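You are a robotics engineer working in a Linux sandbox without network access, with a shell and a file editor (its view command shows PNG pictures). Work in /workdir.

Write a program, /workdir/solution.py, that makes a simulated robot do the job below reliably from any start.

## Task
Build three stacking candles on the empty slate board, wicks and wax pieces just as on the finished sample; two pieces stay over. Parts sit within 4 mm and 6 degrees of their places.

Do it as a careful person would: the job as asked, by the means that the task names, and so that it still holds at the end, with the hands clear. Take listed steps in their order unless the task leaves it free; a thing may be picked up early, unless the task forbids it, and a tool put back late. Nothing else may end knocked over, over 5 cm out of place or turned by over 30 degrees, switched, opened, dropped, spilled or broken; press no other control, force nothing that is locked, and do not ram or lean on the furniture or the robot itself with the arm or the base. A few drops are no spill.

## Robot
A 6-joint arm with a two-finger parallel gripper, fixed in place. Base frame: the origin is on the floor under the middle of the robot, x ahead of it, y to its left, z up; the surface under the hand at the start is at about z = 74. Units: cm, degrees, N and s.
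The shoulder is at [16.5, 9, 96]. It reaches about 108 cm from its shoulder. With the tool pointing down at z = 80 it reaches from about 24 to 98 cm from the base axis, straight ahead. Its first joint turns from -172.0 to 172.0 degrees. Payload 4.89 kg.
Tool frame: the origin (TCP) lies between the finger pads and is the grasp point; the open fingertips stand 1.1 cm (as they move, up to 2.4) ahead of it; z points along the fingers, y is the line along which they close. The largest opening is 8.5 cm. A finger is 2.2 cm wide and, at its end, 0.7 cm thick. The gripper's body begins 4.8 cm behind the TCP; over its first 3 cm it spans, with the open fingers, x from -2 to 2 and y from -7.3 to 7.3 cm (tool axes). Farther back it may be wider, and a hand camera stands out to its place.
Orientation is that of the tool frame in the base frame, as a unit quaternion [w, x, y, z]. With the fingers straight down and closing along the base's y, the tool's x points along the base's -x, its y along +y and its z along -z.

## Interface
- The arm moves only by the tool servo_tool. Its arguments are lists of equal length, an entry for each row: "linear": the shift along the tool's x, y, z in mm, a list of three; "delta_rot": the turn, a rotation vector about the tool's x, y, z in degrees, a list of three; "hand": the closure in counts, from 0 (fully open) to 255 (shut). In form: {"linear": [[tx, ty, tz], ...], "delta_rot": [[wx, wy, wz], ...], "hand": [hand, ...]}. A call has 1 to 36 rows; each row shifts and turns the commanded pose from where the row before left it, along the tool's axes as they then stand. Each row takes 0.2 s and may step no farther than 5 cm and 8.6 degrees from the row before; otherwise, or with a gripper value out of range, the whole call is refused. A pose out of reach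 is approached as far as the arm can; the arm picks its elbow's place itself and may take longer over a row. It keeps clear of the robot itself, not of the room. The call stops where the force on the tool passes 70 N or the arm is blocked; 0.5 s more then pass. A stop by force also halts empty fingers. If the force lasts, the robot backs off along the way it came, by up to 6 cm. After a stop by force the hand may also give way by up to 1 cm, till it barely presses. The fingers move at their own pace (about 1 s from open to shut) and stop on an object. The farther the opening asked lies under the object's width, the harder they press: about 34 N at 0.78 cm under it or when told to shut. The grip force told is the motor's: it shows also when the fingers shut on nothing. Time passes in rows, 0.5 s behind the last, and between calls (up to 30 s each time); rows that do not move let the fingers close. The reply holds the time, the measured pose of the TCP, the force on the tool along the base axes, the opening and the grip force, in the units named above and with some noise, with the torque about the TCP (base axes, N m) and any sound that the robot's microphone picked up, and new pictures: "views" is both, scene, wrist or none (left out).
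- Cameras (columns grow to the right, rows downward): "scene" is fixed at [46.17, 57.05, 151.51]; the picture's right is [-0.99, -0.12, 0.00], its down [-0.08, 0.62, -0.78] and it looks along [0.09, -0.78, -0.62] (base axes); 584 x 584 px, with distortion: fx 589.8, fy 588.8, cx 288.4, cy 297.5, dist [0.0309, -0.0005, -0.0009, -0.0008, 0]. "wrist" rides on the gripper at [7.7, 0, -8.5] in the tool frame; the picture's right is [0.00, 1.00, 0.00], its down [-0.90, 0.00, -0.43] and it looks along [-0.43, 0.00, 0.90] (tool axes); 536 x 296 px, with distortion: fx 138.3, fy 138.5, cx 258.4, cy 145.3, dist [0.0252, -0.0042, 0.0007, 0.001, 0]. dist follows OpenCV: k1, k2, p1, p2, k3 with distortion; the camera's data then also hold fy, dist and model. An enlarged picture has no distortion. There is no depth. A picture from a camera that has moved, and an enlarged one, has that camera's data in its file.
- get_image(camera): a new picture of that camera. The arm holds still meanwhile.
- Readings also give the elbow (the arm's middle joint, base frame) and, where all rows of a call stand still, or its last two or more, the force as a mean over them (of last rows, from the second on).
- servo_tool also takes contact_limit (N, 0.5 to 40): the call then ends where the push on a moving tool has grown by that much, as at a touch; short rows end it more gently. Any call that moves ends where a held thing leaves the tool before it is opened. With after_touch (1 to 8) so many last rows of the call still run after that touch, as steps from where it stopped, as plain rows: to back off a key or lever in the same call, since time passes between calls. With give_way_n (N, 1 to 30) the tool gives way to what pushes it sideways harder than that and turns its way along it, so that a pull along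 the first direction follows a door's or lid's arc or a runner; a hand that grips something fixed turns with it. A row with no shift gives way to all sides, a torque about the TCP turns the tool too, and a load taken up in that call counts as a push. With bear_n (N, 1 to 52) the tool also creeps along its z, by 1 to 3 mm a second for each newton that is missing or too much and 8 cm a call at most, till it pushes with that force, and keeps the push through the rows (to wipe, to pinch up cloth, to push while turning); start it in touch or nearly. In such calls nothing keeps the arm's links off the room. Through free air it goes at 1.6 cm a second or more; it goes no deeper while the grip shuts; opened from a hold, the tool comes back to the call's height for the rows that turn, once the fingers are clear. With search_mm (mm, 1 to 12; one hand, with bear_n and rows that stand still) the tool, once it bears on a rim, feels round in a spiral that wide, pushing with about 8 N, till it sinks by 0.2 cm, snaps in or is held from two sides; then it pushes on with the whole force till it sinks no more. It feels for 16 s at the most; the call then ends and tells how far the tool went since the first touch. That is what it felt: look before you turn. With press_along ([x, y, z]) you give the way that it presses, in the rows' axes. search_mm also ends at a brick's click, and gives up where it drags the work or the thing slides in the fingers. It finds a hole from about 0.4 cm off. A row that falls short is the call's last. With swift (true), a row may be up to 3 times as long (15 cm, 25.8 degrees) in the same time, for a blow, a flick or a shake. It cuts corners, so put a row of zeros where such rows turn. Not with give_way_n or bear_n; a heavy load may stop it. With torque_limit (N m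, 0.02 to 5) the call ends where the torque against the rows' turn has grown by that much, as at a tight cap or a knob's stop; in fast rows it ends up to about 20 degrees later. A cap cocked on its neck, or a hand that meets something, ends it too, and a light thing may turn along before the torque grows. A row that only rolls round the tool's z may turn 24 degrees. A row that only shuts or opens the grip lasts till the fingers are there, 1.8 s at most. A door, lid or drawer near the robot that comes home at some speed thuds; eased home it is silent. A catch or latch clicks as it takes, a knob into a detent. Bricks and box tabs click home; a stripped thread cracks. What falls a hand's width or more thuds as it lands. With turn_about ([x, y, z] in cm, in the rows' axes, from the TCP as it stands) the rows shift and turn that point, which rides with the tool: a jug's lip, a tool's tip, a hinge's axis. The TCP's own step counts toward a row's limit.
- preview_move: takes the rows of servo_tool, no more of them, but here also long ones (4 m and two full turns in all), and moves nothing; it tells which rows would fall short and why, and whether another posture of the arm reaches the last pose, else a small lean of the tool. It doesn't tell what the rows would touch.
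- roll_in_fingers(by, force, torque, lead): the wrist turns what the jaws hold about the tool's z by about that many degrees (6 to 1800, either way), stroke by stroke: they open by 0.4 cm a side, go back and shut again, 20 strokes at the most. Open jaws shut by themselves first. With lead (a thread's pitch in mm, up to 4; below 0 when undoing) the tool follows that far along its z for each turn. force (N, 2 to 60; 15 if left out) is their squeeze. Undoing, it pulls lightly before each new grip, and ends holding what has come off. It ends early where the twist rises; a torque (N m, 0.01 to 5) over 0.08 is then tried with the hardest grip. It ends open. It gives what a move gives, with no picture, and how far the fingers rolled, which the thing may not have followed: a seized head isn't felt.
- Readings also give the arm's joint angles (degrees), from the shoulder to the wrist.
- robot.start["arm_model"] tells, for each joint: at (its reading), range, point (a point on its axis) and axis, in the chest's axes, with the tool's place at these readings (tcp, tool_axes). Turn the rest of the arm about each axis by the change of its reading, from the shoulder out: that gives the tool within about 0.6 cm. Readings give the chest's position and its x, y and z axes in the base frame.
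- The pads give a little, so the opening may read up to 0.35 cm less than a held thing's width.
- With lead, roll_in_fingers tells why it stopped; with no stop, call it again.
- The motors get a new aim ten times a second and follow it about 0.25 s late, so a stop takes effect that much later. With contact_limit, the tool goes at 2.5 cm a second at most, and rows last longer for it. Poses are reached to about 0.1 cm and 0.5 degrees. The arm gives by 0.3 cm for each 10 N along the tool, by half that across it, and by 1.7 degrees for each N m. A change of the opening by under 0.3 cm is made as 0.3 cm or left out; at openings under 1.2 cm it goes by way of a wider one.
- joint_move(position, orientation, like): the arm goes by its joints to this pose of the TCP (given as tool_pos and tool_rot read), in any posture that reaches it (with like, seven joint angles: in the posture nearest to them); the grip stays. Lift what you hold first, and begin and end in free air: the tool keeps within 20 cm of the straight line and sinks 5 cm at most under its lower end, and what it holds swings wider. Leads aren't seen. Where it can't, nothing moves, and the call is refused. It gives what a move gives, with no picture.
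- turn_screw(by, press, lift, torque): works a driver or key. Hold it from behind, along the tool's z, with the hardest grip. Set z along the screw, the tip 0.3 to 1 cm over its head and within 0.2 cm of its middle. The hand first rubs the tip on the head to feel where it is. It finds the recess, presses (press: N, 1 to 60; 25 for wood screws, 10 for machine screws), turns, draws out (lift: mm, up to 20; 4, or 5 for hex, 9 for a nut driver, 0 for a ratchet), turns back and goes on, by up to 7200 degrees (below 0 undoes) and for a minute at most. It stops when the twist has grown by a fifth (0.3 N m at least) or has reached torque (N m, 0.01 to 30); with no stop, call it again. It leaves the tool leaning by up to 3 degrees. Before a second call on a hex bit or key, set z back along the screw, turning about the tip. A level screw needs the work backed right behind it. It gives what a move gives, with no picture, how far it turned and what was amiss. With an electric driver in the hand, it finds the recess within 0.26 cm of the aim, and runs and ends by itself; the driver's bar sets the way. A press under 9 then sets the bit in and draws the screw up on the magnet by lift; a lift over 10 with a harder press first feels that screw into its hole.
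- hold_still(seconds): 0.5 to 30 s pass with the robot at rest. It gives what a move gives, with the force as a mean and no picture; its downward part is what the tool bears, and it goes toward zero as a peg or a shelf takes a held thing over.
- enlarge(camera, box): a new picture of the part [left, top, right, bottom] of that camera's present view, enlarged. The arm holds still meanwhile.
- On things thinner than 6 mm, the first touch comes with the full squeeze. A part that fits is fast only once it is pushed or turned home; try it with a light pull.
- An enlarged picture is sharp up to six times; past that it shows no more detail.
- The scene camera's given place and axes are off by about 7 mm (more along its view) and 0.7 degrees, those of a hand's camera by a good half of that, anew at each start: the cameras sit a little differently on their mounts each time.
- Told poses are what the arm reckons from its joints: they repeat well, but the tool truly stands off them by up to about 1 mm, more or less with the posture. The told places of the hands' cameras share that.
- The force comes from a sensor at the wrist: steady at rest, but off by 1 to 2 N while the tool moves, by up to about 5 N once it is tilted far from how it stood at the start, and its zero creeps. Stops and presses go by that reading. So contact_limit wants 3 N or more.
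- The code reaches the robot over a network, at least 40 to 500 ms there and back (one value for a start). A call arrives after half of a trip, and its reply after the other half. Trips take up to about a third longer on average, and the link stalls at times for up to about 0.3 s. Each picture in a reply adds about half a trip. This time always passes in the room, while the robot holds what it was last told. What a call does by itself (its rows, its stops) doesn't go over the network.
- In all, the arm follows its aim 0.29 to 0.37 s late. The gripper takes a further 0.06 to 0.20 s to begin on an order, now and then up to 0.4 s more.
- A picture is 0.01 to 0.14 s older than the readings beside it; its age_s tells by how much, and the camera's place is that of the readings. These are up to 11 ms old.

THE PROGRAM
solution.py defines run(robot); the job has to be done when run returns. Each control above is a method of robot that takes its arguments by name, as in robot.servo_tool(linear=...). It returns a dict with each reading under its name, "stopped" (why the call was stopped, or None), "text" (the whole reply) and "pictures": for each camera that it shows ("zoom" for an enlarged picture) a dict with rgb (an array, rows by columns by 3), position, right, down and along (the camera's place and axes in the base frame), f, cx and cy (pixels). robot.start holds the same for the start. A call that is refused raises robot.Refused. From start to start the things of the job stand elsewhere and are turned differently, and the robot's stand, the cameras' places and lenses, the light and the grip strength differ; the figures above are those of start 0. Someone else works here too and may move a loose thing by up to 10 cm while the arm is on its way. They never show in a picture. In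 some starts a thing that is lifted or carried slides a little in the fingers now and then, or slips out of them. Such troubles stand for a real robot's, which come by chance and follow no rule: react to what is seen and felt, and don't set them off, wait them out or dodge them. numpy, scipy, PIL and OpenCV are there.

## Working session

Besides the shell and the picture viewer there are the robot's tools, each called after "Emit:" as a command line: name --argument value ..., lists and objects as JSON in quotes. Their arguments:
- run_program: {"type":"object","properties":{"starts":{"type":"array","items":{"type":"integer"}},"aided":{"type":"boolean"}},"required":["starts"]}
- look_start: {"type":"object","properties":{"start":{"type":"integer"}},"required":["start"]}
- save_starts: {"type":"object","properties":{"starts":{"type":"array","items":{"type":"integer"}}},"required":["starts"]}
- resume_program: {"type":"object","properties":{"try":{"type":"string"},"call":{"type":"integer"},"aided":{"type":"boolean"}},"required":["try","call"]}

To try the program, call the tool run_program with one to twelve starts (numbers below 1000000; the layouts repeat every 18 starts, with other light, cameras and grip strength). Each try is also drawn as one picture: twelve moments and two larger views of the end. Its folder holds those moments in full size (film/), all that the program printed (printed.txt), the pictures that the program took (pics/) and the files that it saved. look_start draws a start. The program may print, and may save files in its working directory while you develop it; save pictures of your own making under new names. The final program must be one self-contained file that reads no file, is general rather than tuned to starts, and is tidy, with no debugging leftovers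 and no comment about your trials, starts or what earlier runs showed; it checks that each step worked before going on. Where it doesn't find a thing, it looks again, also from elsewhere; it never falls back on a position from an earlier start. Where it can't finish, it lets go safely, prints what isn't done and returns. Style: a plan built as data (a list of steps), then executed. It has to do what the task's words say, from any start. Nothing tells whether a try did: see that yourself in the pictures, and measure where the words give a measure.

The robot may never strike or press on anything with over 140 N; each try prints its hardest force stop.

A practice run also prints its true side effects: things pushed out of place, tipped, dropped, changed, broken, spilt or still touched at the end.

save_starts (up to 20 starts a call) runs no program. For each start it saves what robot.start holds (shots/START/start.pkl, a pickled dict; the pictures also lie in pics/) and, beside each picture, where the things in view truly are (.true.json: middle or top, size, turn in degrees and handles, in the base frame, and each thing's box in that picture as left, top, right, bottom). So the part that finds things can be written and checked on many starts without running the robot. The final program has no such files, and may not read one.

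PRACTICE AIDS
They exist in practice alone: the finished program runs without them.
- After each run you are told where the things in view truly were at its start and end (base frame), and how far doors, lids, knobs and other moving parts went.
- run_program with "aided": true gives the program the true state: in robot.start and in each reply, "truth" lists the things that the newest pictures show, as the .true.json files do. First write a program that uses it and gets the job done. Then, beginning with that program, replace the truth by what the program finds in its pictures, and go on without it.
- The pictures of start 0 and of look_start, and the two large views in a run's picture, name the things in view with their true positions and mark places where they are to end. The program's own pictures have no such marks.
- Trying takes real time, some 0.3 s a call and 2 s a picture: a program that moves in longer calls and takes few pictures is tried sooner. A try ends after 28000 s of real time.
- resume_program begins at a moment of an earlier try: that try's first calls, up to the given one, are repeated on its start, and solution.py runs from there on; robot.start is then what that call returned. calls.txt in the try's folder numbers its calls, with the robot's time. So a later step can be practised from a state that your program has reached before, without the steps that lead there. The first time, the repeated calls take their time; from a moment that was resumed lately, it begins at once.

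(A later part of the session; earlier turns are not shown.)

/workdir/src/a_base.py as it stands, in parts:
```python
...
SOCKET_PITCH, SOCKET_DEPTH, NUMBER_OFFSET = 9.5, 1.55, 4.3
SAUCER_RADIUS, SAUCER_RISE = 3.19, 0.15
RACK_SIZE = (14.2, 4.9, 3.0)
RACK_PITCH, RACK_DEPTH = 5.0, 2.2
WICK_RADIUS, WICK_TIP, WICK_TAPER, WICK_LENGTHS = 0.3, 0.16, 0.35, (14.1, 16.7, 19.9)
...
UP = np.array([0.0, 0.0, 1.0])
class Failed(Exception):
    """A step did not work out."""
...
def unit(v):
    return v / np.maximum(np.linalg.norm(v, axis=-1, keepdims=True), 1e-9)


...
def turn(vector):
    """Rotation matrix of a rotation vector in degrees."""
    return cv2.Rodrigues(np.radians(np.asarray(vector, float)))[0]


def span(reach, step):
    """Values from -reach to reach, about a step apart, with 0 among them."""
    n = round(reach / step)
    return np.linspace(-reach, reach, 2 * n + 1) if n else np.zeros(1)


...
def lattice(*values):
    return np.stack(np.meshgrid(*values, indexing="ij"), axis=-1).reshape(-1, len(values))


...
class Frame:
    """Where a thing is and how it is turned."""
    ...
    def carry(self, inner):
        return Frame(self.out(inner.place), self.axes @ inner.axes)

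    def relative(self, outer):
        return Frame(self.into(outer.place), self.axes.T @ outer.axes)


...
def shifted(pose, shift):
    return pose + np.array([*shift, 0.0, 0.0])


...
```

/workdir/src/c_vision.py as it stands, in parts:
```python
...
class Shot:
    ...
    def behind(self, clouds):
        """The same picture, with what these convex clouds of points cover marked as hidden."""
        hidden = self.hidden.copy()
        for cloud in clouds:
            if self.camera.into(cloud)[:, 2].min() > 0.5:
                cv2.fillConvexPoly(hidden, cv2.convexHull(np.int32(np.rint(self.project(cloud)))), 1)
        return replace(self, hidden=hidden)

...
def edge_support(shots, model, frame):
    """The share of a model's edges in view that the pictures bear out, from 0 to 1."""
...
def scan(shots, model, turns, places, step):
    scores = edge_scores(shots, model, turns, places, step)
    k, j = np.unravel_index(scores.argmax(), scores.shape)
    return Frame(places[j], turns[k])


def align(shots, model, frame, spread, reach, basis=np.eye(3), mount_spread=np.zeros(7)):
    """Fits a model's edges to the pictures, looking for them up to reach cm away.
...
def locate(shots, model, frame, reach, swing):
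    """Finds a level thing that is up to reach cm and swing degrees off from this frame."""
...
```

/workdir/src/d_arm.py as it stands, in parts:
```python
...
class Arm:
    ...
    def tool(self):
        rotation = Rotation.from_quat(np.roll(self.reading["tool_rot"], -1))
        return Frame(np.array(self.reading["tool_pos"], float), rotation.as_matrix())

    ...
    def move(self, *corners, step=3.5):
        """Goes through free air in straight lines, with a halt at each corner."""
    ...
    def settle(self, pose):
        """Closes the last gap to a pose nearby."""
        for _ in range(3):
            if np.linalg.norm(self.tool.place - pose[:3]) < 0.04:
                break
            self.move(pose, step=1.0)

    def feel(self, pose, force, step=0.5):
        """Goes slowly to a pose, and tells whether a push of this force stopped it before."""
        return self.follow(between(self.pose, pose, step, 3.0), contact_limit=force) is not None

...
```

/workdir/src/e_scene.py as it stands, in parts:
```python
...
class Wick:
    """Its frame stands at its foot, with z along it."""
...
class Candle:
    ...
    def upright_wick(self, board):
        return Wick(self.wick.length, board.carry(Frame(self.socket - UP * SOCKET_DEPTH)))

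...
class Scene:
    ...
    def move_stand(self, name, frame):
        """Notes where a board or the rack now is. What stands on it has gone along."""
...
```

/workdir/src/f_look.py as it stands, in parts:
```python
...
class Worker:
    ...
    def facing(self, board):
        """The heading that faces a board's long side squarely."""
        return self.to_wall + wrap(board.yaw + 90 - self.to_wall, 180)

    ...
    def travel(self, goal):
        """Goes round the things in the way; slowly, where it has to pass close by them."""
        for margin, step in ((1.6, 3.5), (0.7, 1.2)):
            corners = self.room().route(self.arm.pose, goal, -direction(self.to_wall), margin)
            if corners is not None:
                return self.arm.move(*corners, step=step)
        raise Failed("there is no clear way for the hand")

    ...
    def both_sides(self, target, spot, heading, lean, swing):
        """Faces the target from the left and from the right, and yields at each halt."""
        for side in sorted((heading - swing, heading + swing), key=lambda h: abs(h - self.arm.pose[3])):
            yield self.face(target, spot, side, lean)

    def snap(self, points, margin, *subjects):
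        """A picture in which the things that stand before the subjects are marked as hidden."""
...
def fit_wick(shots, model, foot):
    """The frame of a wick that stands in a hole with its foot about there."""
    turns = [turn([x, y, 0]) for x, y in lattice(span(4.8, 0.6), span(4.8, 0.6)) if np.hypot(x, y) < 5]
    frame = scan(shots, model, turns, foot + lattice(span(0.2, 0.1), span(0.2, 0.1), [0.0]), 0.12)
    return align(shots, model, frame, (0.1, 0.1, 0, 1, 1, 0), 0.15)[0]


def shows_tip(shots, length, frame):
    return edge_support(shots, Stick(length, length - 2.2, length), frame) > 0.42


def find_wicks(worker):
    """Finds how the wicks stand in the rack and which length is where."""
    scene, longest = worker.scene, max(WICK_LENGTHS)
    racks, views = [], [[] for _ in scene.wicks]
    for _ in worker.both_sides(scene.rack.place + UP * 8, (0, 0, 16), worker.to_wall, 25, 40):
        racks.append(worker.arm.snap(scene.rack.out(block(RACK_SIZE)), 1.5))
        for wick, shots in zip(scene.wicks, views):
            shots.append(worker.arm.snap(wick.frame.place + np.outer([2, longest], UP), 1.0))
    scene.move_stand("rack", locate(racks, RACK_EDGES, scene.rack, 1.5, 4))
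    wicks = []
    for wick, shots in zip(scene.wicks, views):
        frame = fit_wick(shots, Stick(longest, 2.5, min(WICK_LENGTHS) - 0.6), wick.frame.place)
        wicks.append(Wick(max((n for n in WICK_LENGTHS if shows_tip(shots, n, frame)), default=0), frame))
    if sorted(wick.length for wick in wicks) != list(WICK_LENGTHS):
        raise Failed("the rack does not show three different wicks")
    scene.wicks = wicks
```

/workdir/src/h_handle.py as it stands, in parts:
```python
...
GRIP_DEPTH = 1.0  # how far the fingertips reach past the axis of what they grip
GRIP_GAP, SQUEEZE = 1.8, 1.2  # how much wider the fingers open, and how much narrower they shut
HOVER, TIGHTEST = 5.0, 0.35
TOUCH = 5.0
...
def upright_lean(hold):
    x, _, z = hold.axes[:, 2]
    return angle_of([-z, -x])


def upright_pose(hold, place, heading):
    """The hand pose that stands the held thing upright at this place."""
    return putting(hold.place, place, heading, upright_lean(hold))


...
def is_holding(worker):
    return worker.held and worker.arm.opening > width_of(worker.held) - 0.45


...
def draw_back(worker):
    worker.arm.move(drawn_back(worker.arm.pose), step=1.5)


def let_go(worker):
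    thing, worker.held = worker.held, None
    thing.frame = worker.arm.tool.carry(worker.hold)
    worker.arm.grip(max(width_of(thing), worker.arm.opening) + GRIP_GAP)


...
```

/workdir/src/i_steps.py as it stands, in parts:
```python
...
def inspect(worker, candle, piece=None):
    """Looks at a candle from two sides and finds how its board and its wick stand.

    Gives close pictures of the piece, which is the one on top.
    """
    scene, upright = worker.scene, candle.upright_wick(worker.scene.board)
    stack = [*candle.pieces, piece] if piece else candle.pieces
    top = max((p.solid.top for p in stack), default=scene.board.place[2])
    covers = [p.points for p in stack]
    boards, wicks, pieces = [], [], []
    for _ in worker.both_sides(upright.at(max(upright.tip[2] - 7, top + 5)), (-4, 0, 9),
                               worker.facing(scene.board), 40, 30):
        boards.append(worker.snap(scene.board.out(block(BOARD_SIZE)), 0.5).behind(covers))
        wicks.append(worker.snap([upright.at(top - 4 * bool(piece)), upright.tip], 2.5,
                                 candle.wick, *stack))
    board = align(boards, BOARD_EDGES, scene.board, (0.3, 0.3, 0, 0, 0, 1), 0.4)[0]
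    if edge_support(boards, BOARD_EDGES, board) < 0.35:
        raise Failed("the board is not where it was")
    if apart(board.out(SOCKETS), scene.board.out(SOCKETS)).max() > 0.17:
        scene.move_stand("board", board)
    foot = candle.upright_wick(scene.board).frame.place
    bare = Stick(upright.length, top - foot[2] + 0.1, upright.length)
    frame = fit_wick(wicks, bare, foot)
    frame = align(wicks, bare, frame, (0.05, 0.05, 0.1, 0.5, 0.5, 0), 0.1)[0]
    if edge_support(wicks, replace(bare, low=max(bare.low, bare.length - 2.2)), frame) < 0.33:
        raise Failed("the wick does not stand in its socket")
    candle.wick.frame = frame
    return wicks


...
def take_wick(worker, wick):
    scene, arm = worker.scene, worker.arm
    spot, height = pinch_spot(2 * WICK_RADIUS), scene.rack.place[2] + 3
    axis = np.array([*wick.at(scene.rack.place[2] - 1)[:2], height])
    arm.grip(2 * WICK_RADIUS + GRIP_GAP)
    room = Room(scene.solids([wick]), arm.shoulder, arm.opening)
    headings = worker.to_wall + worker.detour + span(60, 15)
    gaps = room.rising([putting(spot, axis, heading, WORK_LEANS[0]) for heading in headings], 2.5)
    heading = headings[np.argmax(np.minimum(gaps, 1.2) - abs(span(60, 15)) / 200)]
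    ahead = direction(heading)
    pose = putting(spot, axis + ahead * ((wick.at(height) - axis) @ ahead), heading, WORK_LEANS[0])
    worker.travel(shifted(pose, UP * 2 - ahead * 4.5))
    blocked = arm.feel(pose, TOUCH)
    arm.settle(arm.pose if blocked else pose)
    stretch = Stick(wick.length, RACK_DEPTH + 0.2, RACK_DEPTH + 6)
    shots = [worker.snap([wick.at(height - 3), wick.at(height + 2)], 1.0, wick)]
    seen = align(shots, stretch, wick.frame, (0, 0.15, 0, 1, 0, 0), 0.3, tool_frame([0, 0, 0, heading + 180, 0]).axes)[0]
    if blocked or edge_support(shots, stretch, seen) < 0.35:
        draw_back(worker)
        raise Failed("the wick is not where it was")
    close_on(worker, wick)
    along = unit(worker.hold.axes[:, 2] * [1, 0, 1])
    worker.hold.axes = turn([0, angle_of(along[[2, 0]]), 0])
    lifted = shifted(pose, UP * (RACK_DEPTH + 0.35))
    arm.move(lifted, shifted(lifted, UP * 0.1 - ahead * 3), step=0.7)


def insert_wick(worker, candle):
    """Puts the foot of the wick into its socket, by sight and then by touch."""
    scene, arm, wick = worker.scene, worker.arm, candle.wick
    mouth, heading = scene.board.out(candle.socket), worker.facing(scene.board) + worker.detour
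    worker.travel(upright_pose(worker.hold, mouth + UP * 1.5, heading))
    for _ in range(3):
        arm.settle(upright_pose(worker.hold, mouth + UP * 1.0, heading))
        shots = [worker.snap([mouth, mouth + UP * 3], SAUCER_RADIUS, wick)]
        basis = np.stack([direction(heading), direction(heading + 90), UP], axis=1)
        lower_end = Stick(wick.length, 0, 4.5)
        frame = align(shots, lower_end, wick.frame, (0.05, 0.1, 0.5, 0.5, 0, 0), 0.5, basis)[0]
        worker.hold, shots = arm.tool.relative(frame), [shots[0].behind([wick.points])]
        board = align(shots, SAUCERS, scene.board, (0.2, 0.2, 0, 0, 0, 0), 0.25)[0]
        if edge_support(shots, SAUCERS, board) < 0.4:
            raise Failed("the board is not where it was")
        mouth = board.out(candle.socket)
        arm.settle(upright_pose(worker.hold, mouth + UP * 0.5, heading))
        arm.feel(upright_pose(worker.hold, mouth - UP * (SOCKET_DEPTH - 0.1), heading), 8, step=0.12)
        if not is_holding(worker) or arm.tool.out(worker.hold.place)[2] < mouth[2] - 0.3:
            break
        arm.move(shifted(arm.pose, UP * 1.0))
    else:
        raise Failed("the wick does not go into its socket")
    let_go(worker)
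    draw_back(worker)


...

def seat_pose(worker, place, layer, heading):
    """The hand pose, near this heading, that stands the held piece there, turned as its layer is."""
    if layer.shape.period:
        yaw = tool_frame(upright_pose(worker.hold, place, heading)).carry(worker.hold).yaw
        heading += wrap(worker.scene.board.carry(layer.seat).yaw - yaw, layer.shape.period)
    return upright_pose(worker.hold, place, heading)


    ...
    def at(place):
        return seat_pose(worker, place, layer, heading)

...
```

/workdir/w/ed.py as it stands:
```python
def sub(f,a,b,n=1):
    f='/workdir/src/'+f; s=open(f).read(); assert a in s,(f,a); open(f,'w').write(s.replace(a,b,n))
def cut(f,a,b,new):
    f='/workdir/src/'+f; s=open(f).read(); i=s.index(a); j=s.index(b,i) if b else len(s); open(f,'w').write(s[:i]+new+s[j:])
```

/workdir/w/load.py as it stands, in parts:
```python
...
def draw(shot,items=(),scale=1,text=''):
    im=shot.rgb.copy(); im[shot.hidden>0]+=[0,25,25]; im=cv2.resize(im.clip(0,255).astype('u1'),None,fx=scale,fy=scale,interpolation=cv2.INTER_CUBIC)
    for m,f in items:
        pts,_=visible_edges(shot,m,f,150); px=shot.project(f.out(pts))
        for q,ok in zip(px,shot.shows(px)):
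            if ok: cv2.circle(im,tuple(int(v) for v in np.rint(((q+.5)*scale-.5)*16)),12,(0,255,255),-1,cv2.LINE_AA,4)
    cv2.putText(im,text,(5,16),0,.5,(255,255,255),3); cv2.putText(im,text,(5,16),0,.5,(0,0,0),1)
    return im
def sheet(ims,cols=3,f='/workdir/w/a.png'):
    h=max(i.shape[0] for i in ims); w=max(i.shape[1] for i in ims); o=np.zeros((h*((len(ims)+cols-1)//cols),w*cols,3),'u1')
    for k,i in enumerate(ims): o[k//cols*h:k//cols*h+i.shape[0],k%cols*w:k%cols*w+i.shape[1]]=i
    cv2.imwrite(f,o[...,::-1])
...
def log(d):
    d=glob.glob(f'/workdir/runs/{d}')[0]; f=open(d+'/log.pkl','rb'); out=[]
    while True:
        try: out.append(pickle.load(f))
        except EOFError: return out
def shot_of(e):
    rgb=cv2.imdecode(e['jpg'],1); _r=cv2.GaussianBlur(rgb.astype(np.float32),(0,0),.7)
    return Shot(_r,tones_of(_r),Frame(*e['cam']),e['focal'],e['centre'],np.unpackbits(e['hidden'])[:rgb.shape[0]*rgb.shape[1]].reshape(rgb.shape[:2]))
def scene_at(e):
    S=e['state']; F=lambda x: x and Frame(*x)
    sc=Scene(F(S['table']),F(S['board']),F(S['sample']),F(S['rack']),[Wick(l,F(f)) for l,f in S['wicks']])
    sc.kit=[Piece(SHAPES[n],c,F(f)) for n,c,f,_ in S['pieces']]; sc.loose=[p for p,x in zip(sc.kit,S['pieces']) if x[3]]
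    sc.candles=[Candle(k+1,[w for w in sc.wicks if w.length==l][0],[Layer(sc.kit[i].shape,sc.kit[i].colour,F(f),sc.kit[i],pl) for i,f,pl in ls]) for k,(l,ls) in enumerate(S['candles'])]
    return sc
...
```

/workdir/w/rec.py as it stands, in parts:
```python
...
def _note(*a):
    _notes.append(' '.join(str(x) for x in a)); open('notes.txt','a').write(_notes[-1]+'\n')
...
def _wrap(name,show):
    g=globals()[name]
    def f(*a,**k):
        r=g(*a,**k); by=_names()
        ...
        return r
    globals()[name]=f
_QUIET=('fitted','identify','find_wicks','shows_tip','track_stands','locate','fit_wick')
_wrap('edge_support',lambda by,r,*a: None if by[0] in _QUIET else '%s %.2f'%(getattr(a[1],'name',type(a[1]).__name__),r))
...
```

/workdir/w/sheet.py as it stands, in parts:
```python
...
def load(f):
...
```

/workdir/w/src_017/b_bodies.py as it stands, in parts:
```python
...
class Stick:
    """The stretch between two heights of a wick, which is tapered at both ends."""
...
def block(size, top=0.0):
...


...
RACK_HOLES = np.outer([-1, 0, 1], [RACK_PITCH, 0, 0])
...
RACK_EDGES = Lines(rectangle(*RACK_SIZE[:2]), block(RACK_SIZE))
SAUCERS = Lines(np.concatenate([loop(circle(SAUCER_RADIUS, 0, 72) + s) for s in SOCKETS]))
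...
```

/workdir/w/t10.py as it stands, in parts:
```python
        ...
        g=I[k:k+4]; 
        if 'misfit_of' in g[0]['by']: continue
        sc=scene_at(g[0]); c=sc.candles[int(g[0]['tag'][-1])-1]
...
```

```bash
cd /workdir; cat src/g_sample.py; ls runs | tail -20; grep -n -A25 "stand the wick" runs/019_start7/notes.txt | sed -n 1,60p | cut -c1-220
```

```text
# -------------------------------------------------------------------------- reading the sample

def view_sample(worker):
    """Finds just where the sample stands, and yields a level picture of each of its candles."""
    scene, front = worker.scene, worker.facing(worker.scene.sample)
    candles = [solid.corners() for solid in scene.sample_candles()]
    shots = [worker.arm.snap(scene.sample.out(block(BOARD_SIZE)), 1.0).behind(candles)
             for _ in worker.both_sides(scene.sample.place + UP * 7, (1, 0, 16), front, 38, 14)]
    scene.sample = locate(shots, BOARD_EDGES, scene.sample, 1.0, 3)
    for socket in scene.sample.out(SOCKETS):
        worker.face(socket + UP * 9, (-7.7, 0, 9.9), front, 45)
        yield worker.arm.snap([socket, socket + UP * 17], 3.5)


def read_stack(shot, socket):
    """For each length of wick, the stack of shapes that explains the picture best, and how well.

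    A piece should show its edges and be of one colour, which differs from the one below.
    """
    heights = np.arange(0, max(WICK_LENGTHS) - WICK_SURPLUS + 0.1, HEIGHT_STEP)
    places = socket + np.outer(heights, UP)
    edges = {shape: edge_scores([shot], Stacked(shape), [
        turn(UP * yaw) for yaw in span(shape.period / 2, 5)], places, 0.3).max(axis=0)
        for shape in SHAPES.values()}
    front = direction(angle_of(shot.camera.place - socket) + span(24, 6)) * 2.0 + UP * HEIGHT_STEP / 2
    hues = hue_of(np.median(read_at(shot.rgb, shot.project(places[:, None] + front)), axis=1))
    stacks = {0: (0.0, [], None)}
    for level, shape in itertools.product(range(len(heights)), SHAPES.values()):
        top = level + round(shape.height / HEIGHT_STEP)
        if level in stacks and top < len(heights):
            merit, shapes, below = stacks[level]
            hue = np.median(hues[level:top], axis=0)
            merit += shape.height * (edges[shape][level] - 0.3)
            merit -= HEIGHT_STEP * np.minimum(np.linalg.norm(hues[level:top] - hue, axis=1), 0.6).sum()
            merit += 0 if below is None else 2 * min(np.linalg.norm(hue - below) - 0.3, 0)
            if top not in stacks or merit > stacks[top][0]:
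                stacks[top] = (merit, [*shapes, shape], hue)
    return {length: stacks[round((length - WICK_SURPLUS) / HEIGHT_STEP)][:2]
            for length in WICK_LENGTHS}


def read_turns(worker, layers):
    """Finds how the pieces with corners or ribs are turned, from the top of a candle down."""
    sample, above = worker.scene.sample, []
    for layer in reversed(layers):
        shape = layer.shape
        piece = Piece(shape, layer.colour, sample.carry(layer.seat))
        if shape.period:
            shots = [worker.arm.snap(piece.middle, 3).behind(above) for _ in worker.both_sides(
                piece.middle, (0, 0, 10), worker.facing(sample), 25, 22)]
            piece.frame = locate(shots, Stacked(shape), piece.frame, 0.3, shape.period / 2)
            layer.seat = Frame.level(layer.seat.place,
                                     TURN_STEP * round((piece.frame.yaw - sample.yaw) / TURN_STEP))
        above.append(piece.points - UP * 0.15)


def match_pieces(layers, pieces):
    """Gives each layer the loose piece of its shape and colour."""
    if len(pieces) != len(layers) + SPARE_PIECES:
        raise Failed(f"the sample shows {len(layers)} pieces, and {len(pieces)} are seen on the table")
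    misfit = np.array([[np.sum((layer.colour - piece.colour) ** 2) + 10 * (layer.shape != piece.shape)
                        for piece in pieces] for layer in layers])
    rows, columns = linear_sum_assignment(misfit)
    if misfit[rows, columns].max() > 0.62 ** 2:
        raise Failed("a piece of the sample is like none on the table")
    for layer, column in zip(layers, columns):
        layer.piece = pieces[column]


def read_sample(worker):
    """Reads which wick and which pieces make up each candle of the sample."""
    scene, shots = worker.scene, list(view_sample(worker))
    readings = [read_stack(shot, socket) for shot, socket in zip(shots, scene.sample.out(SOCKETS))]
    wicks = max(itertools.permutations(scene.wicks),
                key=lambda order: sum(r[wick.length][0] for r, wick in zip(readings, order)))
    candles = [Candle(number, wick, []) for number, wick in enumerate(wicks, 1)]
    for candle, shot, reading in zip(candles, shots, readings):
        seat = Frame(candle.socket)
        for shape in reading[candle.wick.length][1]:
            colour = colour_of([shot], shape, scene.sample.carry(seat), stacked=True)
            candle.layers.append(Layer(shape, colour, seat))
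            seat = Frame(seat.place + UP * shape.height)
    match_pieces([layer for candle in candles for layer in candle.layers], scene.loose)
    for candle in candles:
        read_turns(worker, candle.layers)
    scene.candles, scene.kit = candles, list(scene.loose)
017_start1
017_start2
017_start3
017_start4
017_start5
018_start1
018_start4
018_start6
018_start7
018_start8
018_start9
019_start10
019_start11
019_start12
019_start13
019_start14
019_start15
019_start16
019_start17
019_start7
46:#173 t=322 stand the wick of candle 3 
47-    align take_wick pic 85 Stick [-0. -0.  0.] rot [-0.  0. -0.]
48-    edge_support take_wick pic 85 Stick 0.68
49-    close_on take_wick pic 85 width 0.60 pose [ 62.94 -21.89  81.1  -44.83  35.05]
50-    align insert_wick pic 86 Stick [ 0.03  0.01 -0.07] rot [-0.  0.  0.]
51-    align insert_wick pic 86 Lines [-0.03  0.03  0.  ] rot [0. 0. 0.]
52-    edge_support insert_wick pic 86 Lines 0.77
53-  #189 ['follow', 'feel', 'insert_wick', 'stand_wick'] STOP stopped in row 5: the force on the tool changed by as much as was asked; the commanded pose now lies on the ro [42.35, -42.98, 83.11] [0.0, -1.6, 1.6] 0.6 []
54-    align insert_wick pic 87 Stick [0.01 0.   0.01] rot [-0.1  0.1  0. ]
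55-    align insert_wick pic 87 Lines [-0.05  0.02  0.  ] rot [0. 0. 0.]
56-    edge_support insert_wick pic 87 Lines 0.76
57-  #198 ['follow', 'feel', 'insert_wick', 'stand_wick'] STOP stopped in row 5: the force on the tool changed by as much as was asked; the commanded pose now lies on the ro [42.32, -43.0, 83.11] [-0.8, -1.3, 1.2] 0.6 []
58-    align insert_wick pic 88 Stick [ 0.01 -0.   -0.14] rot [ 0. -0.  0.]
59-    align insert_wick pic 88 Lines [-0.04  0.05  0.  ] rot [0. 0. 0.]
60-    edge_support insert_wick pic 88 Lines 0.78
61-  #207 ['follow', 'feel', 'insert_wick', 'stand_wick'] STOP stopped in row 7: the force on the tool changed by as much as was asked; the commanded pose now lies on the ro [42.23, -42.96, 83.11] [-0.7, -2.1, 2.4] 0.6 [
62-  FAILED the wick does not go into its socket ['stand_wick', 'insert_wick']
63:#232 t=424 stand the wick of candle 3 (attempt 1)
64-    align insert_wick pic 102 Stick [ 0.   -0.02 -0.12] rot [ 0.1 -0.1 -0. ]
65-    align insert_wick pic 102 Lines [-0.01  0.03  0.  ] rot [0. 0. 0.]
66-    edge_support insert_wick pic 102 Lines 0.76
67-  #241 ['follow', 'feel', 'insert_wick', 'stand_wick'] STOP stopped in row 7: the force on the tool changed by as much as was asked; the commanded pose now lies on the ro [42.27, -42.98, 83.16] [-0.8, -0.8, 2.6] 0.6 [
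68-    align insert_wick pic 103 Stick [ 0.01  0.   -0.03] rot [ 0. -0.  0.]
69-    align insert_wick pic 103 Lines [-0.02  0.03  0.  ] rot [0. 0. 0.]
70-    edge_support insert_wick pic 103 Lines 0.73
71-  #248 ['follow', 'feel', 'insert_wick', 'stand_wick'] STOP stopped in row 7: the force on the tool changed by as much as was asked; the commanded pose now lies on the ro [42.26, -42.94, 83.14] [-0.6, -1.3, 1.8] 0.6 [
72-    align insert_wick pic 104 Stick [ 0.   -0.01 -0.05] rot [-0.1  0.1 -0. ]
73-    align insert_wick pic 104 Lines [-0.01  0.02  0.  ] rot [0. 0. 0.]
74-    edge_support insert_wick pic 104 Lines 0.75
75-  #255 ['follow', 'feel', 'insert_wick', 'stand_wick'] STOP stopped in row 8: the force on the tool changed by as much as was asked; the commanded pose now lies on the ro [42.24, -43.03, 83.15] [-0.6, -1.4, 2.1] 0.6 [
76-  FAILED the wick does not go into its socket ['stand_wick', 'insert_wick']
77:#280 t=511 stand the wick of candle 3 (attempt 2)
78-    align insert_wick pic 118 Stick [ 0.01 -0.   -0.36] rot [ 0.1 -0.1  0. ]
79-    align insert_wick pic 118 Lines [-0.04  0.04  0.  ] rot [0. 0. 0.]
80-    edge_support insert_wick pic 118 Lines 0.80
81-  #287 ['follow', 'feel', 'insert_wick', 'stand_wick'] STOP stopped in row 11: the force on the tool changed by as much as was asked; the commanded pose now lies on the r [42.09, -43.17, 83.15] [-1.0, -0.6, 2.8] 0.6 [
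82-    align insert_wick pic 119 Stick [ 0.01 -0.01 -0.36] rot [-0.2  0.1 -0. ]
83-    align insert_wick pic 119 Lines [-0.04  0.05  0.  ] rot [0. 0. 0.]
84-    edge_support insert_wick pic 119 Lines 0.78
85-  #296 ['follow', 'feel', 'insert_wick', 'stand_wick'] STOP stopped in row 14: the force on the tool changed by as much as was asked; the commanded pose now lies on the r [42.09, -43.1, 83.17] [-1.1, -0.4, 2.3] 0.6 []
86-    align inspect pic 123 Lines [-0.12  0.06  0.  ] rot [0. 0. 0.]
87-    edge_support inspect pic 123 Lines 0.59
88-    align inspect pic 123 Stick [-0.01 -0.   -0.  ] rot [-0.  0. -0.]
89-    edge_support inspect pic 123 Stick 0.26
90-  FAILED the wick does not stand in its socket ['stand_wick', 'inspect']
91:#325 t=598 stand the wick of candle 3 (attempt 3)
92-    align inspect pic 136 Lines [-0.08  0.12  0.  ] rot [0. 0. 0.]
93-    edge_support inspect pic 136 Lines 0.63
94-    align inspect pic 136 Stick [ 0.01  0.   -0.01] rot [-0.1 -0.1 -0. ]
95-    edge_support inspect pic 136 Stick 0.32
96-  FAILED the wick does not stand in its socket ['stand_wick', 'inspect']
97:#350 t=650 stand the wick of candle 3 (attempt 4)
98-    align inspect pic 147 Lines [-0.15  0.12  0.  ] rot [ 0.   0.  -0.1]
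99-    edge_support inspect pic 147 Lines 0.57
100-    align inspect pic 147 Stick [ 0.   -0.    0.01] rot [-0. -0. -0.]
101-    edge_support inspect pic 147 Stick 0.40
102:#356 t=659 stand the wick of candle 1 
103-    align take_wick pic 148 Stick [0. 0. 0.] rot [-0.  0.  0.]
104-    edge_support take_wick pic 148 Stick 0.82
105-    close_on take_wick pic 148 width 0.60 pose [ 66.66 -25.22  81.14 -45.    35.02]
```

```bash
cd /workdir; cat > w/t1.py <<'E'
exec(open('/workdir/w/load.py').read())
L=log('019_start7'); M=log('019_start10')
ims=[]
for e in L[81:89]+[M[86]]:
    ims.append(draw(shot_of(e),[],1,'%d %s'%(e['n'],e['by'][:3])))
sheet(ims,3)
E
python w/t1.py
```

```text
(no output)
```

View /workdir/w/a.png

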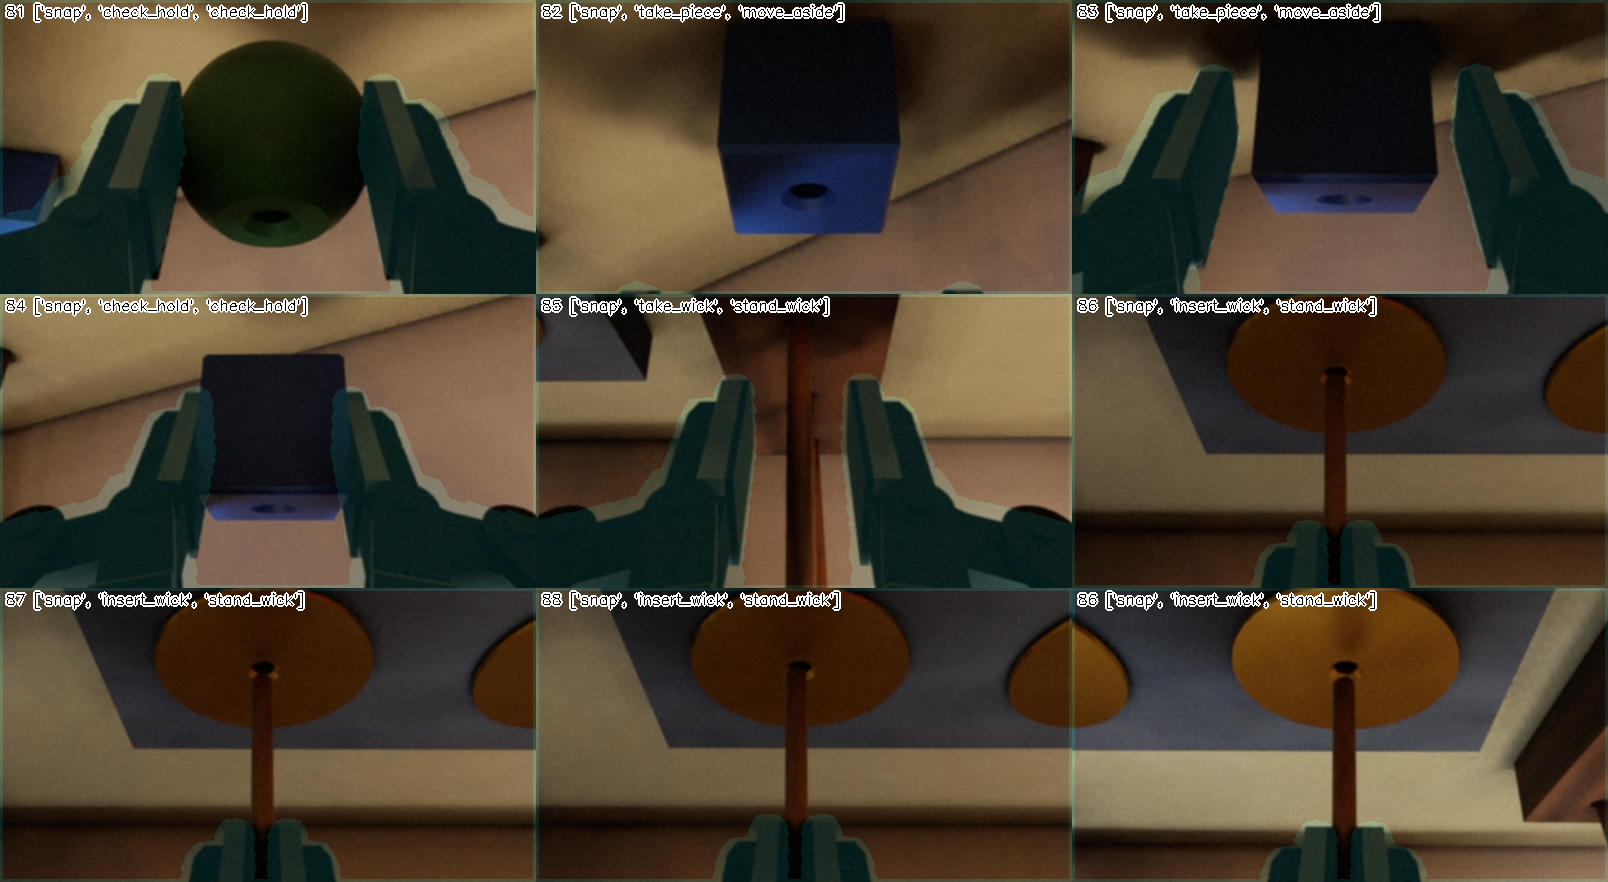

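```bash
cd /workdir; cat > w/t2.py <<'E'
exec(open('/workdir/w/load.py').read())
import re
out=[]
for d in ['018_start1','018_start6','018_start9','019_start7','019_start10','019_start12','019_start13','019_start16']:
    L=log(d); ins=[e for e in L if 'inspect' in e['by'][:3]]
    for k in range(0,len(ins)-3,4):
        g=ins[k:k+4]
        if g[3]['n']-g[0]['n']!=3: continue
        tag=g[0]['tag']; num=int(tag[-1]); sc=scene_at(g[3]); c=sc.candles[num-1]
        m=re.search(r'piece (\d)',tag); n=int(m.group(1)) if m else 0
        if 'misfit_of' not in g[0]['by'] and n: n-=1
        foot=c.upright_wick(sc.board).frame.place
        top=SOCKET_DEPTH+sum(l.shape.height for l in c.layers[:n])
        shots=[shot_of(g[1]),shot_of(g[3])]
        bare=Stick(c.wick.length,top+.1,c.wick.length)
        f=fit_wick(shots,bare,foot); f=align(shots,bare,f,(0.05,0.05,0.1,0.5,0.5,0),0.1)[0]
        tip=edge_support(shots,replace(bare,low=max(bare.low,bare.length-2.2)),f)
        per=[edge_support([s],bare,f) for s in shots]
        out.append((min(tip,min(per)),d,g[3]['n'],num,n,round(tip,2),np.round(per,2)))
out.sort(key=lambda o:o[0])
for o in out[:32]: print(*o[1:])
print(len(out))
E
python w/t2.py
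```

```text
019_start10 130 1 0 0.19 [0.33 0.31]
019_start10 99 1 0 0.21 [0.3  0.22]
019_start10 139 1 0 0.22 [0.32 0.26]
019_start10 90 1 0 0.22 [0.26 0.25]
019_start7 234 3 0 0.29 [0.24 0.36]
019_start10 108 1 0 0.25 [0.38 0.29]
019_start7 260 3 0 0.25 [0.3  0.34]
019_start13 169 2 5 0.56 [0.26 0.87]
019_start7 123 3 0 0.26 [0.32 0.29]
019_start7 273 3 0 0.28 [0.34 0.4 ]
019_start7 249 3 0 0.28 [0.3  0.33]
019_start10 117 1 0 0.29 [0.28 0.3 ]
019_start7 147 3 0 0.37 [0.33 0.29]
019_start7 304 3 1 0.32 [0.29 0.32]
019_start7 284 3 0 0.36 [0.3  0.32]
019_start13 208 3 5 0.61 [0.32 0.9 ]
019_start7 136 3 0 0.32 [0.37 0.4 ]
019_start7 291 3 1 0.38 [0.33 0.34]
018_start1 204 3 5 0.58 [0.81 0.34]
019_start12 217 3 5 0.63 [0.91 0.36]
019_start7 230 2 5 0.6 [0.83 0.37]
018_start9 224 3 5 0.63 [0.37 0.89]
019_start12 139 1 4 0.65 [0.91 0.38]
019_start13 130 1 4 0.66 [0.92 0.4 ]
018_start9 137 1 4 0.67 [0.93 0.41]
019_start7 191 1 4 0.66 [0.9  0.41]
018_start1 134 1 4 0.66 [0.41 0.9 ]
019_start16 139 1 4 0.69 [0.46 0.91]
019_start16 217 3 5 0.69 [0.91 0.46]
019_start7 202 2 1 0.58 [0.75 0.56]
019_start7 209 2 2 0.63 [0.57 0.73]
019_start7 216 2 3 0.63 [0.75 0.59]
143
```

```bash
cd /workdir; cp -r src w/src_019; cat > w/e1.py <<'E'
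exec(open('/workdir/w/ed.py').read())
cut('f_look.py','def shows_tip(',None,'''def shows_wick(shots, bare, frame):
    """Whether the pictures show this upper stretch of a wick, and its tip."""
    tip = replace(bare, low=max(bare.low, bare.length - 2.2))
    return min(edge_support(shots, stretch, frame) for stretch in (bare, tip)) > 0.44


def wicks_in_rack(worker):
    """Looks at the rack from two sides, and gives the wicks that stand in it."""
    scene, longest, feet = worker.scene, max(WICK_LENGTHS), RACK_HOLES - UP * RACK_DEPTH
    racks, views = [], [[] for _ in feet]
    for _ in worker.both_sides(scene.rack.place + UP * 8, (0, 0, 16), worker.to_wall, 25, 40):
        racks.append(worker.arm.snap(scene.rack.out(block(RACK_SIZE)), 1.5))
        for foot, shots in zip(scene.rack.out(feet), views):
            shots.append(worker.arm.snap(foot + np.outer([2, longest], UP), 1.0))
    scene.move_stand("rack", locate(racks, RACK_EDGES, scene.rack, 1.5, 4))
    wicks = []
    for foot, shots in zip(scene.rack.out(feet), views):
        frame = fit_wick(shots, Stick(longest, 2.5, min(WICK_LENGTHS) - 0.6), foot)
        lengths = [n for n in WICK_LENGTHS if shows_wick(shots, Stick(n, 2.5, n), frame)]
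        if lengths:
            wicks.append(Wick(max(lengths), frame))
    return wicks


def find_wicks(worker):
    wicks = wicks_in_rack(worker)
    if sorted(wick.length for wick in wicks) != list(WICK_LENGTHS):
        raise Failed("the rack does not show three different wicks")
    worker.scene.wicks = wicks
''')
sub('i_steps.py','''    if edge_support(wicks, replace(bare, low=max(bare.low, bare.length - 2.2)), frame) < 0.33:
''','''    if not shows_wick(wicks, bare, frame):
''')
cut('i_steps.py','def insert_wick(','def seat_pose(','''def check_foot(worker, candle, heading):
    """Rests the wick on its saucer to find how it sits in the fingers. Gives the socket's mouth."""
    scene, arm, wick = worker.scene, worker.arm, candle.wick
    mouth, basis = scene.board.out(candle.socket), turn(UP * heading)
    beside = mouth + basis[:, 1] * SAUCER_RADIUS / 2
    worker.travel(upright_pose(worker.hold, beside + UP * 2, heading))
    rests = arm.feel(upright_pose(worker.hold, beside - UP * 1.2, heading), TOUCH - 1, step=0.12)
    shots = [worker.snap([mouth, mouth + UP * 3], SAUCER_RADIUS, wick)]
    arm.move(shifted(arm.pose, UP * 1.5))
    if not is_holding(worker):
        raise Failed("the wick has slipped out of the fingers")
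    end = Stick(wick.length, 0, 1.0)
    feet = beside + lattice(span(1.8, 0.06), span(0.3, 0.06), [0.0]) @ basis.T
    foot = align(shots, end, scan(shots, end, [basis], feet, 0.06), (0.1, 0.1, 0, 0, 0, 0), 0.1)[0]
    axis = unit(wick.at(beside[2] + WICK_GRIP + RACK_DEPTH - GRIP_DEPTH) - foot.place)
    frame = Frame(foot.place, turn(np.degrees(np.cross(UP, axis))) @ basis)
    shots = [shots[0].behind([replace(wick, frame=frame).points])]
    board = align(shots, SAUCERS, scene.board, (0.2, 0.2, 0, 0, 0, 0), 0.25)[0]
    if not rests or edge_support(shots, SAUCERS, board) < 0.4:
        raise Failed("the board is not where it was")
    worker.hold = worker.hold.carry(wick.frame.relative(frame))
    return board.out(candle.socket)


def insert_wick(worker, candle):
    """Puts the foot of the wick into its socket, by sight and by touch."""
    arm, heading = worker.arm, worker.facing(worker.scene.board) + worker.detour
    for _ in range(3):
        mouth = check_foot(worker, candle, heading)
        arm.move(upright_pose(worker.hold, mouth + UP * 1.0, heading))
        arm.settle(upright_pose(worker.hold, mouth + UP * 0.5, heading))
        arm.feel(upright_pose(worker.hold, mouth - UP * (SOCKET_DEPTH - 0.1), heading), 8, step=0.12)
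        if arm.tool.out(worker.hold.place)[2] < mouth[2] - 1.0:
            let_go(worker)
            return draw_back(worker)
        arm.move(shifted(arm.pose, UP * 2.0), step=1.0)
    raise Failed("the wick does not go into its socket")


def stand_wick(worker, candle):
    wick = candle.wick
    if worker.attempt and worker.held is not wick:
        with suppress(Failed):
            return inspect(worker, candle)
        found = [seen.frame for seen in wicks_in_rack(worker) if seen.length == wick.length]
        if not found:
            raise Failed("the wick is neither in its socket nor in the rack")
        wick.frame = found[0]
    if worker.held is not wick:
        take_wick(worker, wick)
    insert_wick(worker, candle)
    inspect(worker, candle)


''')
sub('i_steps.py','scene.rack.place[2] + 3\n','scene.rack.place[2] + WICK_GRIP\n')
sub('h_handle.py','HOVER, TIGHTEST','WICK_GRIP = 3.0  # how far above the rack a wick is gripped\nHOVER, TIGHTEST')
E
python w/e1.py; sed -i "s/'shows_tip',/'shows_wick','wicks_in_rack',/" w/rec.py
cat > w/t3.py <<'E'
exec(open('/workdir/w/load.py').read())
# rack test with the new criterion on logged pictures
for d in sorted(glob.glob('runs/01[789]_start*')):
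    d=d.split('/')[1]
    try: L=log(d)
    except Exception as ex: print(d,ex); continue
    g=[e for e in L if 'find_wicks' in e['by'][:3]][:8]
    e=[e for e in L if e['n']>g[-1]['n']][0]; sc=scene_at(e); row=[]
    for k,w in enumerate(sc.wicks):
        shots=[shot_of(g[1+k]),shot_of(g[5+k])]
        row.append((w.length,[round(min(edge_support(shots,s,w.frame) for s in (Stick(n,2.5,n),Stick(n,n-2.2,n))),2) for n in WICK_LENGTHS]))
    print(d,row)
E
python w/t3.py
```

```text
017_start0 [(16.7, [0.77, 0.82, 0.2]), (14.1, [0.85, 0.3, 0.09]), (19.9, [0.78, 0.77, 0.9])]
017_start1 [(16.7, [0.61, 0.66, 0.08]), (14.1, [0.77, 0.28, 0.09]), (19.9, [0.7, 0.72, 0.61])]
017_start2 [(16.7, [0.69, 0.65, 0.13]), (14.1, [0.77, 0.26, 0.11]), (19.9, [0.71, 0.68, 0.49])]
017_start3 [(16.7, [0.63, 0.71, 0.08]), (14.1, [0.77, 0.14, 0.07]), (19.9, [0.62, 0.61, 0.74])]
017_start4 [(16.7, [0.5, 0.51, 0.03]), (14.1, [0.66, 0.25, 0.03]), (19.9, [0.6, 0.64, 0.7])]
017_start5 [(16.7, [0.61, 0.72, 0.14]), (14.1, [0.76, 0.21, 0.06]), (19.9, [0.62, 0.66, 0.73])]
018_start1 [(16.7, [0.63, 0.67, 0.07]), (14.1, [0.76, 0.3, 0.09]), (19.9, [0.7, 0.73, 0.63])]
018_start4 [(16.7, [0.56, 0.65, 0.06]), (14.1, [0.55, 0.29, 0.03]), (19.9, [0.59, 0.62, 0.67])]
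018_start6 [(16.7, [0.68, 0.76, 0.19]), (14.1, [0.83, 0.1, 0.19]), (19.9, [0.76, 0.72, 0.85])]
018_start7 [(16.7, [0.62, 0.62, 0.29]), (14.1, [0.75, 0.16, 0.12]), (19.9, [0.62, 0.55, 0.45])]
018_start8 [(16.7, [0.63, 0.68, 0.17]), (14.1, [0.83, 0.11, 0.16]), (19.9, [0.72, 0.74, 0.82])]
018_start9 [(16.7, [0.69, 0.76, 0.18]), (14.1, [0.81, 0.22, 0.14]), (19.9, [0.72, 0.76, 0.68])]
019_start10 [(16.7, [0.54, 0.65, 0.12]), (14.1, [0.75, 0.29, 0.12]), (19.9, [0.62, 0.67, 0.71])]
019_start11 [(16.7, [0.7, 0.71, 0.28]), (14.1, [0.82, 0.2, 0.15]), (19.9, [0.71, 0.76, 0.84])]
019_start12 [(16.7, [0.7, 0.76, 0.21]), (14.1, [0.8, 0.24, 0.02]), (19.9, [0.75, 0.76, 0.65])]
019_start13 [(16.7, [0.68, 0.79, 0.19]), (14.1, [0.82, 0.2, 0.03]), (19.9, [0.77, 0.76, 0.66])]
019_start14 [(16.7, [0.77, 0.8, 0.34]), (14.1, [0.83, 0.22, 0.23]), (19.9, [0.7, 0.75, 0.66])]
019_start15 [(16.7, [0.7, 0.79, 0.25]), (14.1, [0.78, 0.31, 0.2]), (19.9, [0.76, 0.8, 0.79])]
019_start16 [(16.7, [0.65, 0.69, 0.26]), (14.1, [0.79, 0.29, 0.21]), (19.9, [0.72, 0.75, 0.79])]
019_start17 [(16.7, [0.59, 0.71, 0.09]), (14.1, [0.77, 0.15, 0.07]), (19.9, [0.65, 0.67, 0.78])]
019_start7 [(16.7, [0.63, 0.66, 0.27]), (14.1, [0.75, 0.2, 0.14]), (19.9, [0.62, 0.57, 0.54])]
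```

```bash
cd /workdir; cat > w/e2.py <<'E'
exec(open('/workdir/w/ed.py').read())
sub('f_look.py','''def shows_wick(shots, bare, frame):
    """Whether the pictures show this upper stretch of a wick, and its tip."""''','''def wick_support(shots, bare, frame):
    """How well the pictures bear out both this upper stretch of a wick and its tip."""''')
sub('f_look.py','for stretch in (bare, tip)) > 0.44','for stretch in (bare, tip))')
sub('f_look.py','if shows_wick(shots, Stick(n, 2.5, n), frame)]','if wick_support(shots, Stick(n, 2.5, n), frame) > 0.4]')
sub('i_steps.py','if not shows_wick(wicks, bare, frame):','if wick_support(wicks, bare, frame) < 0.44:')
sub('i_steps.py','wick.at(beside[2] + WICK_GRIP + RACK_DEPTH - GRIP_DEPTH) - foot.place','wick.frame.out(UP * (RACK_DEPTH + WICK_GRIP - GRIP_DEPTH)) - foot.place')
E
python w/e2.py; sed -i "s/'shows_wick',/'wick_support',/" w/rec.py
cat >> w/rec.py <<'E'
_wrap('wick_support',lambda by,r,*a: None if 'wicks_in_rack' in by else '%.2f'%r)
_cf=check_foot
def check_foot(w,c,h):
    f=w.hold; r=_cf(w,c,h); t=w.arm.tool
    _note('    check_foot pic',len(_log)-1,(t.out(w.hold.place)-t.out(f.place))@turn(UP*h),'lean %.1f'%upright_lean(w.hold)); return r
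E
w/build.sh w/rec.py; grep -h -A9 "draw the board" runs/01[79]_start{5,11,16}/notes.txt 2>/dev/null | cut -c1-170 | head -60
```

```text
2029 solution.py
#122 t=195 draw the board out from the sill
    locate draw_board pic 78 Lines [-0.14  0.1   0.  ] rot [0.  0.  0.1]
    edge_support draw_board pic 78 Lines 0.80
#131 t=221 stand the wick of candle 3
    align take_wick pic 79 Stick [0.02 0.02 0.  ] rot [ 0. -0.  0.]
    edge_support take_wick pic 79 Stick 0.79
    close_on take_wick pic 79 width 0.60 pose [ 61.58 -37.21  81.21 -45.08  35.  ]
    align insert_wick pic 80 Stick [ 0.02  0.01 -0.01] rot [ 0. -0. -0.]
    align insert_wick pic 80 Lines [-0.04  0.05  0.  ] rot [0. 0. 0.]
    edge_support insert_wick pic 80 Lines 0.66
--
#124 t=191 draw the board out from the sill 
    locate draw_board pic 80 Lines [ 0.13 -0.13  0.  ] rot [0.  0.  0.3]
    edge_support draw_board pic 80 Lines 0.84
  FAILED the board is still too near to the wall ['draw_board']
#152 t=254 draw the board out from the sill (attempt 1)
    locate draw_board pic 89 Lines [-0.13  0.11  0.  ] rot [ 0.  0. -0.]
    edge_support draw_board pic 89 Lines 0.86
#161 t=278 stand the wick of candle 3 
    align take_wick pic 90 Stick [0.1 0.1 0. ] rot [ 0.4 -0.4 -0. ]
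    edge_support take_wick pic 90 Stick 0.91
    close_on take_wick pic 90 width 0.59 pose [ 63.4  -32.82  81.19 -45.26  34.92]
    align insert_wick pic 91 Stick [ 0.02  0.02 -0.1 ] rot [-0.1  0.1 -0. ]
    align insert_wick pic 91 Lines [0.   0.03 0.  ] rot [0. 0. 0.]
    edge_support insert_wick pic 91 Lines 0.61
--
#121 t=197 draw the board out from the sill 
    locate draw_board pic 77 Lines [ 0.4  -0.61  0.  ] rot [0.  0.  0.6]
    edge_support draw_board pic 77 Lines 0.83
  FAILED the board is still too near to the wall ['draw_board']
#151 t=265 draw the board out from the sill (attempt 1)
    locate draw_board pic 88 Lines [-0.07  0.08  0.  ] rot [0.  0.  0.2]
    edge_support draw_board pic 88 Lines 0.82
#160 t=290 stand the wick of candle 3 
    align take_wick pic 89 Stick [0.01 0.01 0.  ] rot [ 0.2 -0.2  0. ]
    edge_support take_wick pic 89 Stick 0.81
    close_on take_wick pic 89 width 0.60 pose [ 76.56 -26.9   81.13 -45.18  34.99]
    align insert_wick pic 90 Stick [ 0.02  0.01 -0.04] rot [ 0.1 -0.2 -0. ]
    align insert_wick pic 90 Lines [-0.01 -0.05  0.  ] rot [0. 0. 0.]
    edge_support insert_wick pic 90 Lines 0.69
```

Emit:
run_program --starts '[7,10]' --aided true

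```text
start 7: the program ran to its end; ended at 1314 s after 672 calls; force stops 0; side effects: none; picture: runs/020_start7/film.png
truly, at the start (base frame, cm): slate candle board middle [49.7, -37.0, 75.2], turned -135.0 degrees; short wooden wick middle [67.3, -26.0, 81.9], turned -133.0 degrees; blue wax disc middle [52.9, -51.1, 74.8], turned -173.0 degrees; cream wax cube middle [81.4, -0.7, 75.7], turned -45.0 degrees; red ribbed wax drum middle [54.4, -18.3, 75.4], turned 7.0 degrees; yellow wax cone middle [47.8, -24.8, 75.8], turned -50.0 degrees; long wooden wick middle [71.1, -28.8, 84.7], turned -133.0 degrees; green wax cube middle [74.4, 7.7, 75.7], turned -97.0 degrees; cream wax ball middle [34.8, -50.5, 75.9], turned -133.0 degrees; yellow ribbed wax drum middle [29.5, -37.1, 75.4], turned -179.0 degrees; blue wax cube middle [83.0, -21.1, 75.7], turned -134.0 degrees; pink wax ball middle [42.2, -21.1, 75.9], turned 128.0 degrees; medium wooden wick middle [63.7, -22.6, 83.2], turned -133.0 degrees; purple ribbed wax drum middle [8.4, -60.8, 75.4], turned 71.0 degrees; yellow wax disc middle [72.4, -4.7, 74.8], turned 43.0 degrees; green wax ball middle [76.4, -17.9, 75.9], turned -164.0 degrees
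truly, at the end (base frame, cm): slate candle board middle [49.7, -37.0, 75.2], turned -135.0 degrees; short wooden wick middle [56.4, -30.1, 82.0], turned -139.0 degrees; blue wax disc middle [56.3, -30.1, 77.2], turned -162.0 degrees; cream wax cube middle [56.3, -30.1, 79.7], turned -90.0 degrees; red ribbed wax drum middle [56.4, -30.1, 82.8], turned -15.0 degrees; yellow wax cone middle [56.4, -30.1, 86.0], turned -80.0 degrees; long wooden wick middle [49.7, -36.8, 84.9], turned -131.0 degrees; green wax cube middle [49.6, -36.8, 78.1], turned -90.0 degrees; cream wax ball middle [49.7, -36.8, 81.7], turned -133.0 degrees; yellow ribbed wax drum middle [49.7, -36.8, 85.0], turned 165.0 degrees; blue wax cube middle [49.6, -36.7, 88.1], turned -90.0 degrees; pink wax ball middle [49.7, -36.8, 91.7], turned 143.0 degrees; medium wooden wick middle [42.9, -43.5, 83.3], turned -123.0 degrees; purple ribbed wax drum middle [42.9, -43.6, 77.8], turned 134.0 degrees; yellow wax disc middle [42.9, -43.5, 80.0], turned 53.0 degrees; green wax ball middle [42.9, -43.5, 82.7], turned 166.0 degrees
The three candles are built.

start 10: the program ran to its end; ended at 1149 s after 657 calls; force stops 0; side effects: none; picture: runs/020_start10/film.png
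truly, at the start (base frame, cm): slate candle board middle [61.2, -49.2, 75.2], turned -134.0 degrees; short wooden wick middle [77.5, -37.1, 81.9], turned -136.0 degrees; blue wax disc middle [26.0, -80.8, 74.8], turned -132.0 degrees; cream wax cube middle [76.6, -13.1, 75.7], turned 37.0 degrees; red ribbed wax drum middle [75.7, -55.9, 75.4], turned 148.0 degrees; yellow wax cone middle [39.3, -66.9, 75.8], turned 35.0 degrees; long wooden wick middle [81.1, -40.2, 84.7], turned -136.0 degrees; green wax cube middle [95.6, -23.0, 75.7], turned -127.0 degrees; cream wax ball middle [35.9, -74.6, 75.9], turned -9.0 degrees; yellow ribbed wax drum middle [43.2, -58.5, 75.4], turned 77.0 degrees; blue wax cube middle [88.6, -6.3, 75.7], turned 113.0 degrees; pink wax ball middle [61.5, -26.3, 75.9], turned -179.0 degrees; medium wooden wick middle [74.1, -33.6, 83.2], turned -136.0 degrees; purple ribbed wax drum middle [66.0, -65.6, 75.4], turned 164.0 degrees; yellow wax disc middle [94.3, -35.7, 74.8], turned 161.0 degrees; green wax ball middle [70.2, -27.7, 75.9], turned -138.0 degrees
truly, at the end (base frame, cm): slate candle board middle [61.2, -49.2, 75.2], turned -134.0 degrees; blue wax disc middle [67.8, -42.3, 77.2], turned -126.0 degrees; cream wax cube middle [67.9, -42.2, 79.7], turned 1.0 degrees; red ribbed wax drum middle [67.8, -42.2, 82.8], turned 166.0 degrees; yellow wax cone middle [67.9, -42.2, 86.0], turned 36.0 degrees; green wax cube middle [61.2, -49.0, 78.1], turned -90.0 degrees; cream wax ball middle [61.2, -49.0, 81.7], turned 4.0 degrees; yellow ribbed wax drum middle [61.2, -49.0, 85.0], turned 76.0 degrees; blue wax cube middle [61.2, -48.9, 88.1], turned 91.0 degrees; pink wax ball middle [61.2, -49.0, 91.7], turned -178.0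 degrees; medium wooden wick middle [54.5, -55.9, 83.3], turned -135.0 degrees; yellow wax disc middle [54.5, -55.8, 80.0], turned 169.0 degrees; green wax ball middle [54.5, -55.8, 82.7], turned -138.0 degrees; cream wax hexagon middle [54.4, -55.9, 85.7], turned 166.0 degrees; red wax cone middle [54.3, -55.8, 88.6], turned 33.0 degrees; blue wax ball middle [54.3, -41.6, 75.9], turned -135.0 degrees
Trouble with 'put the drum, piece 3, on candle 2': the piece is not where it was.
The three candles are built.
```

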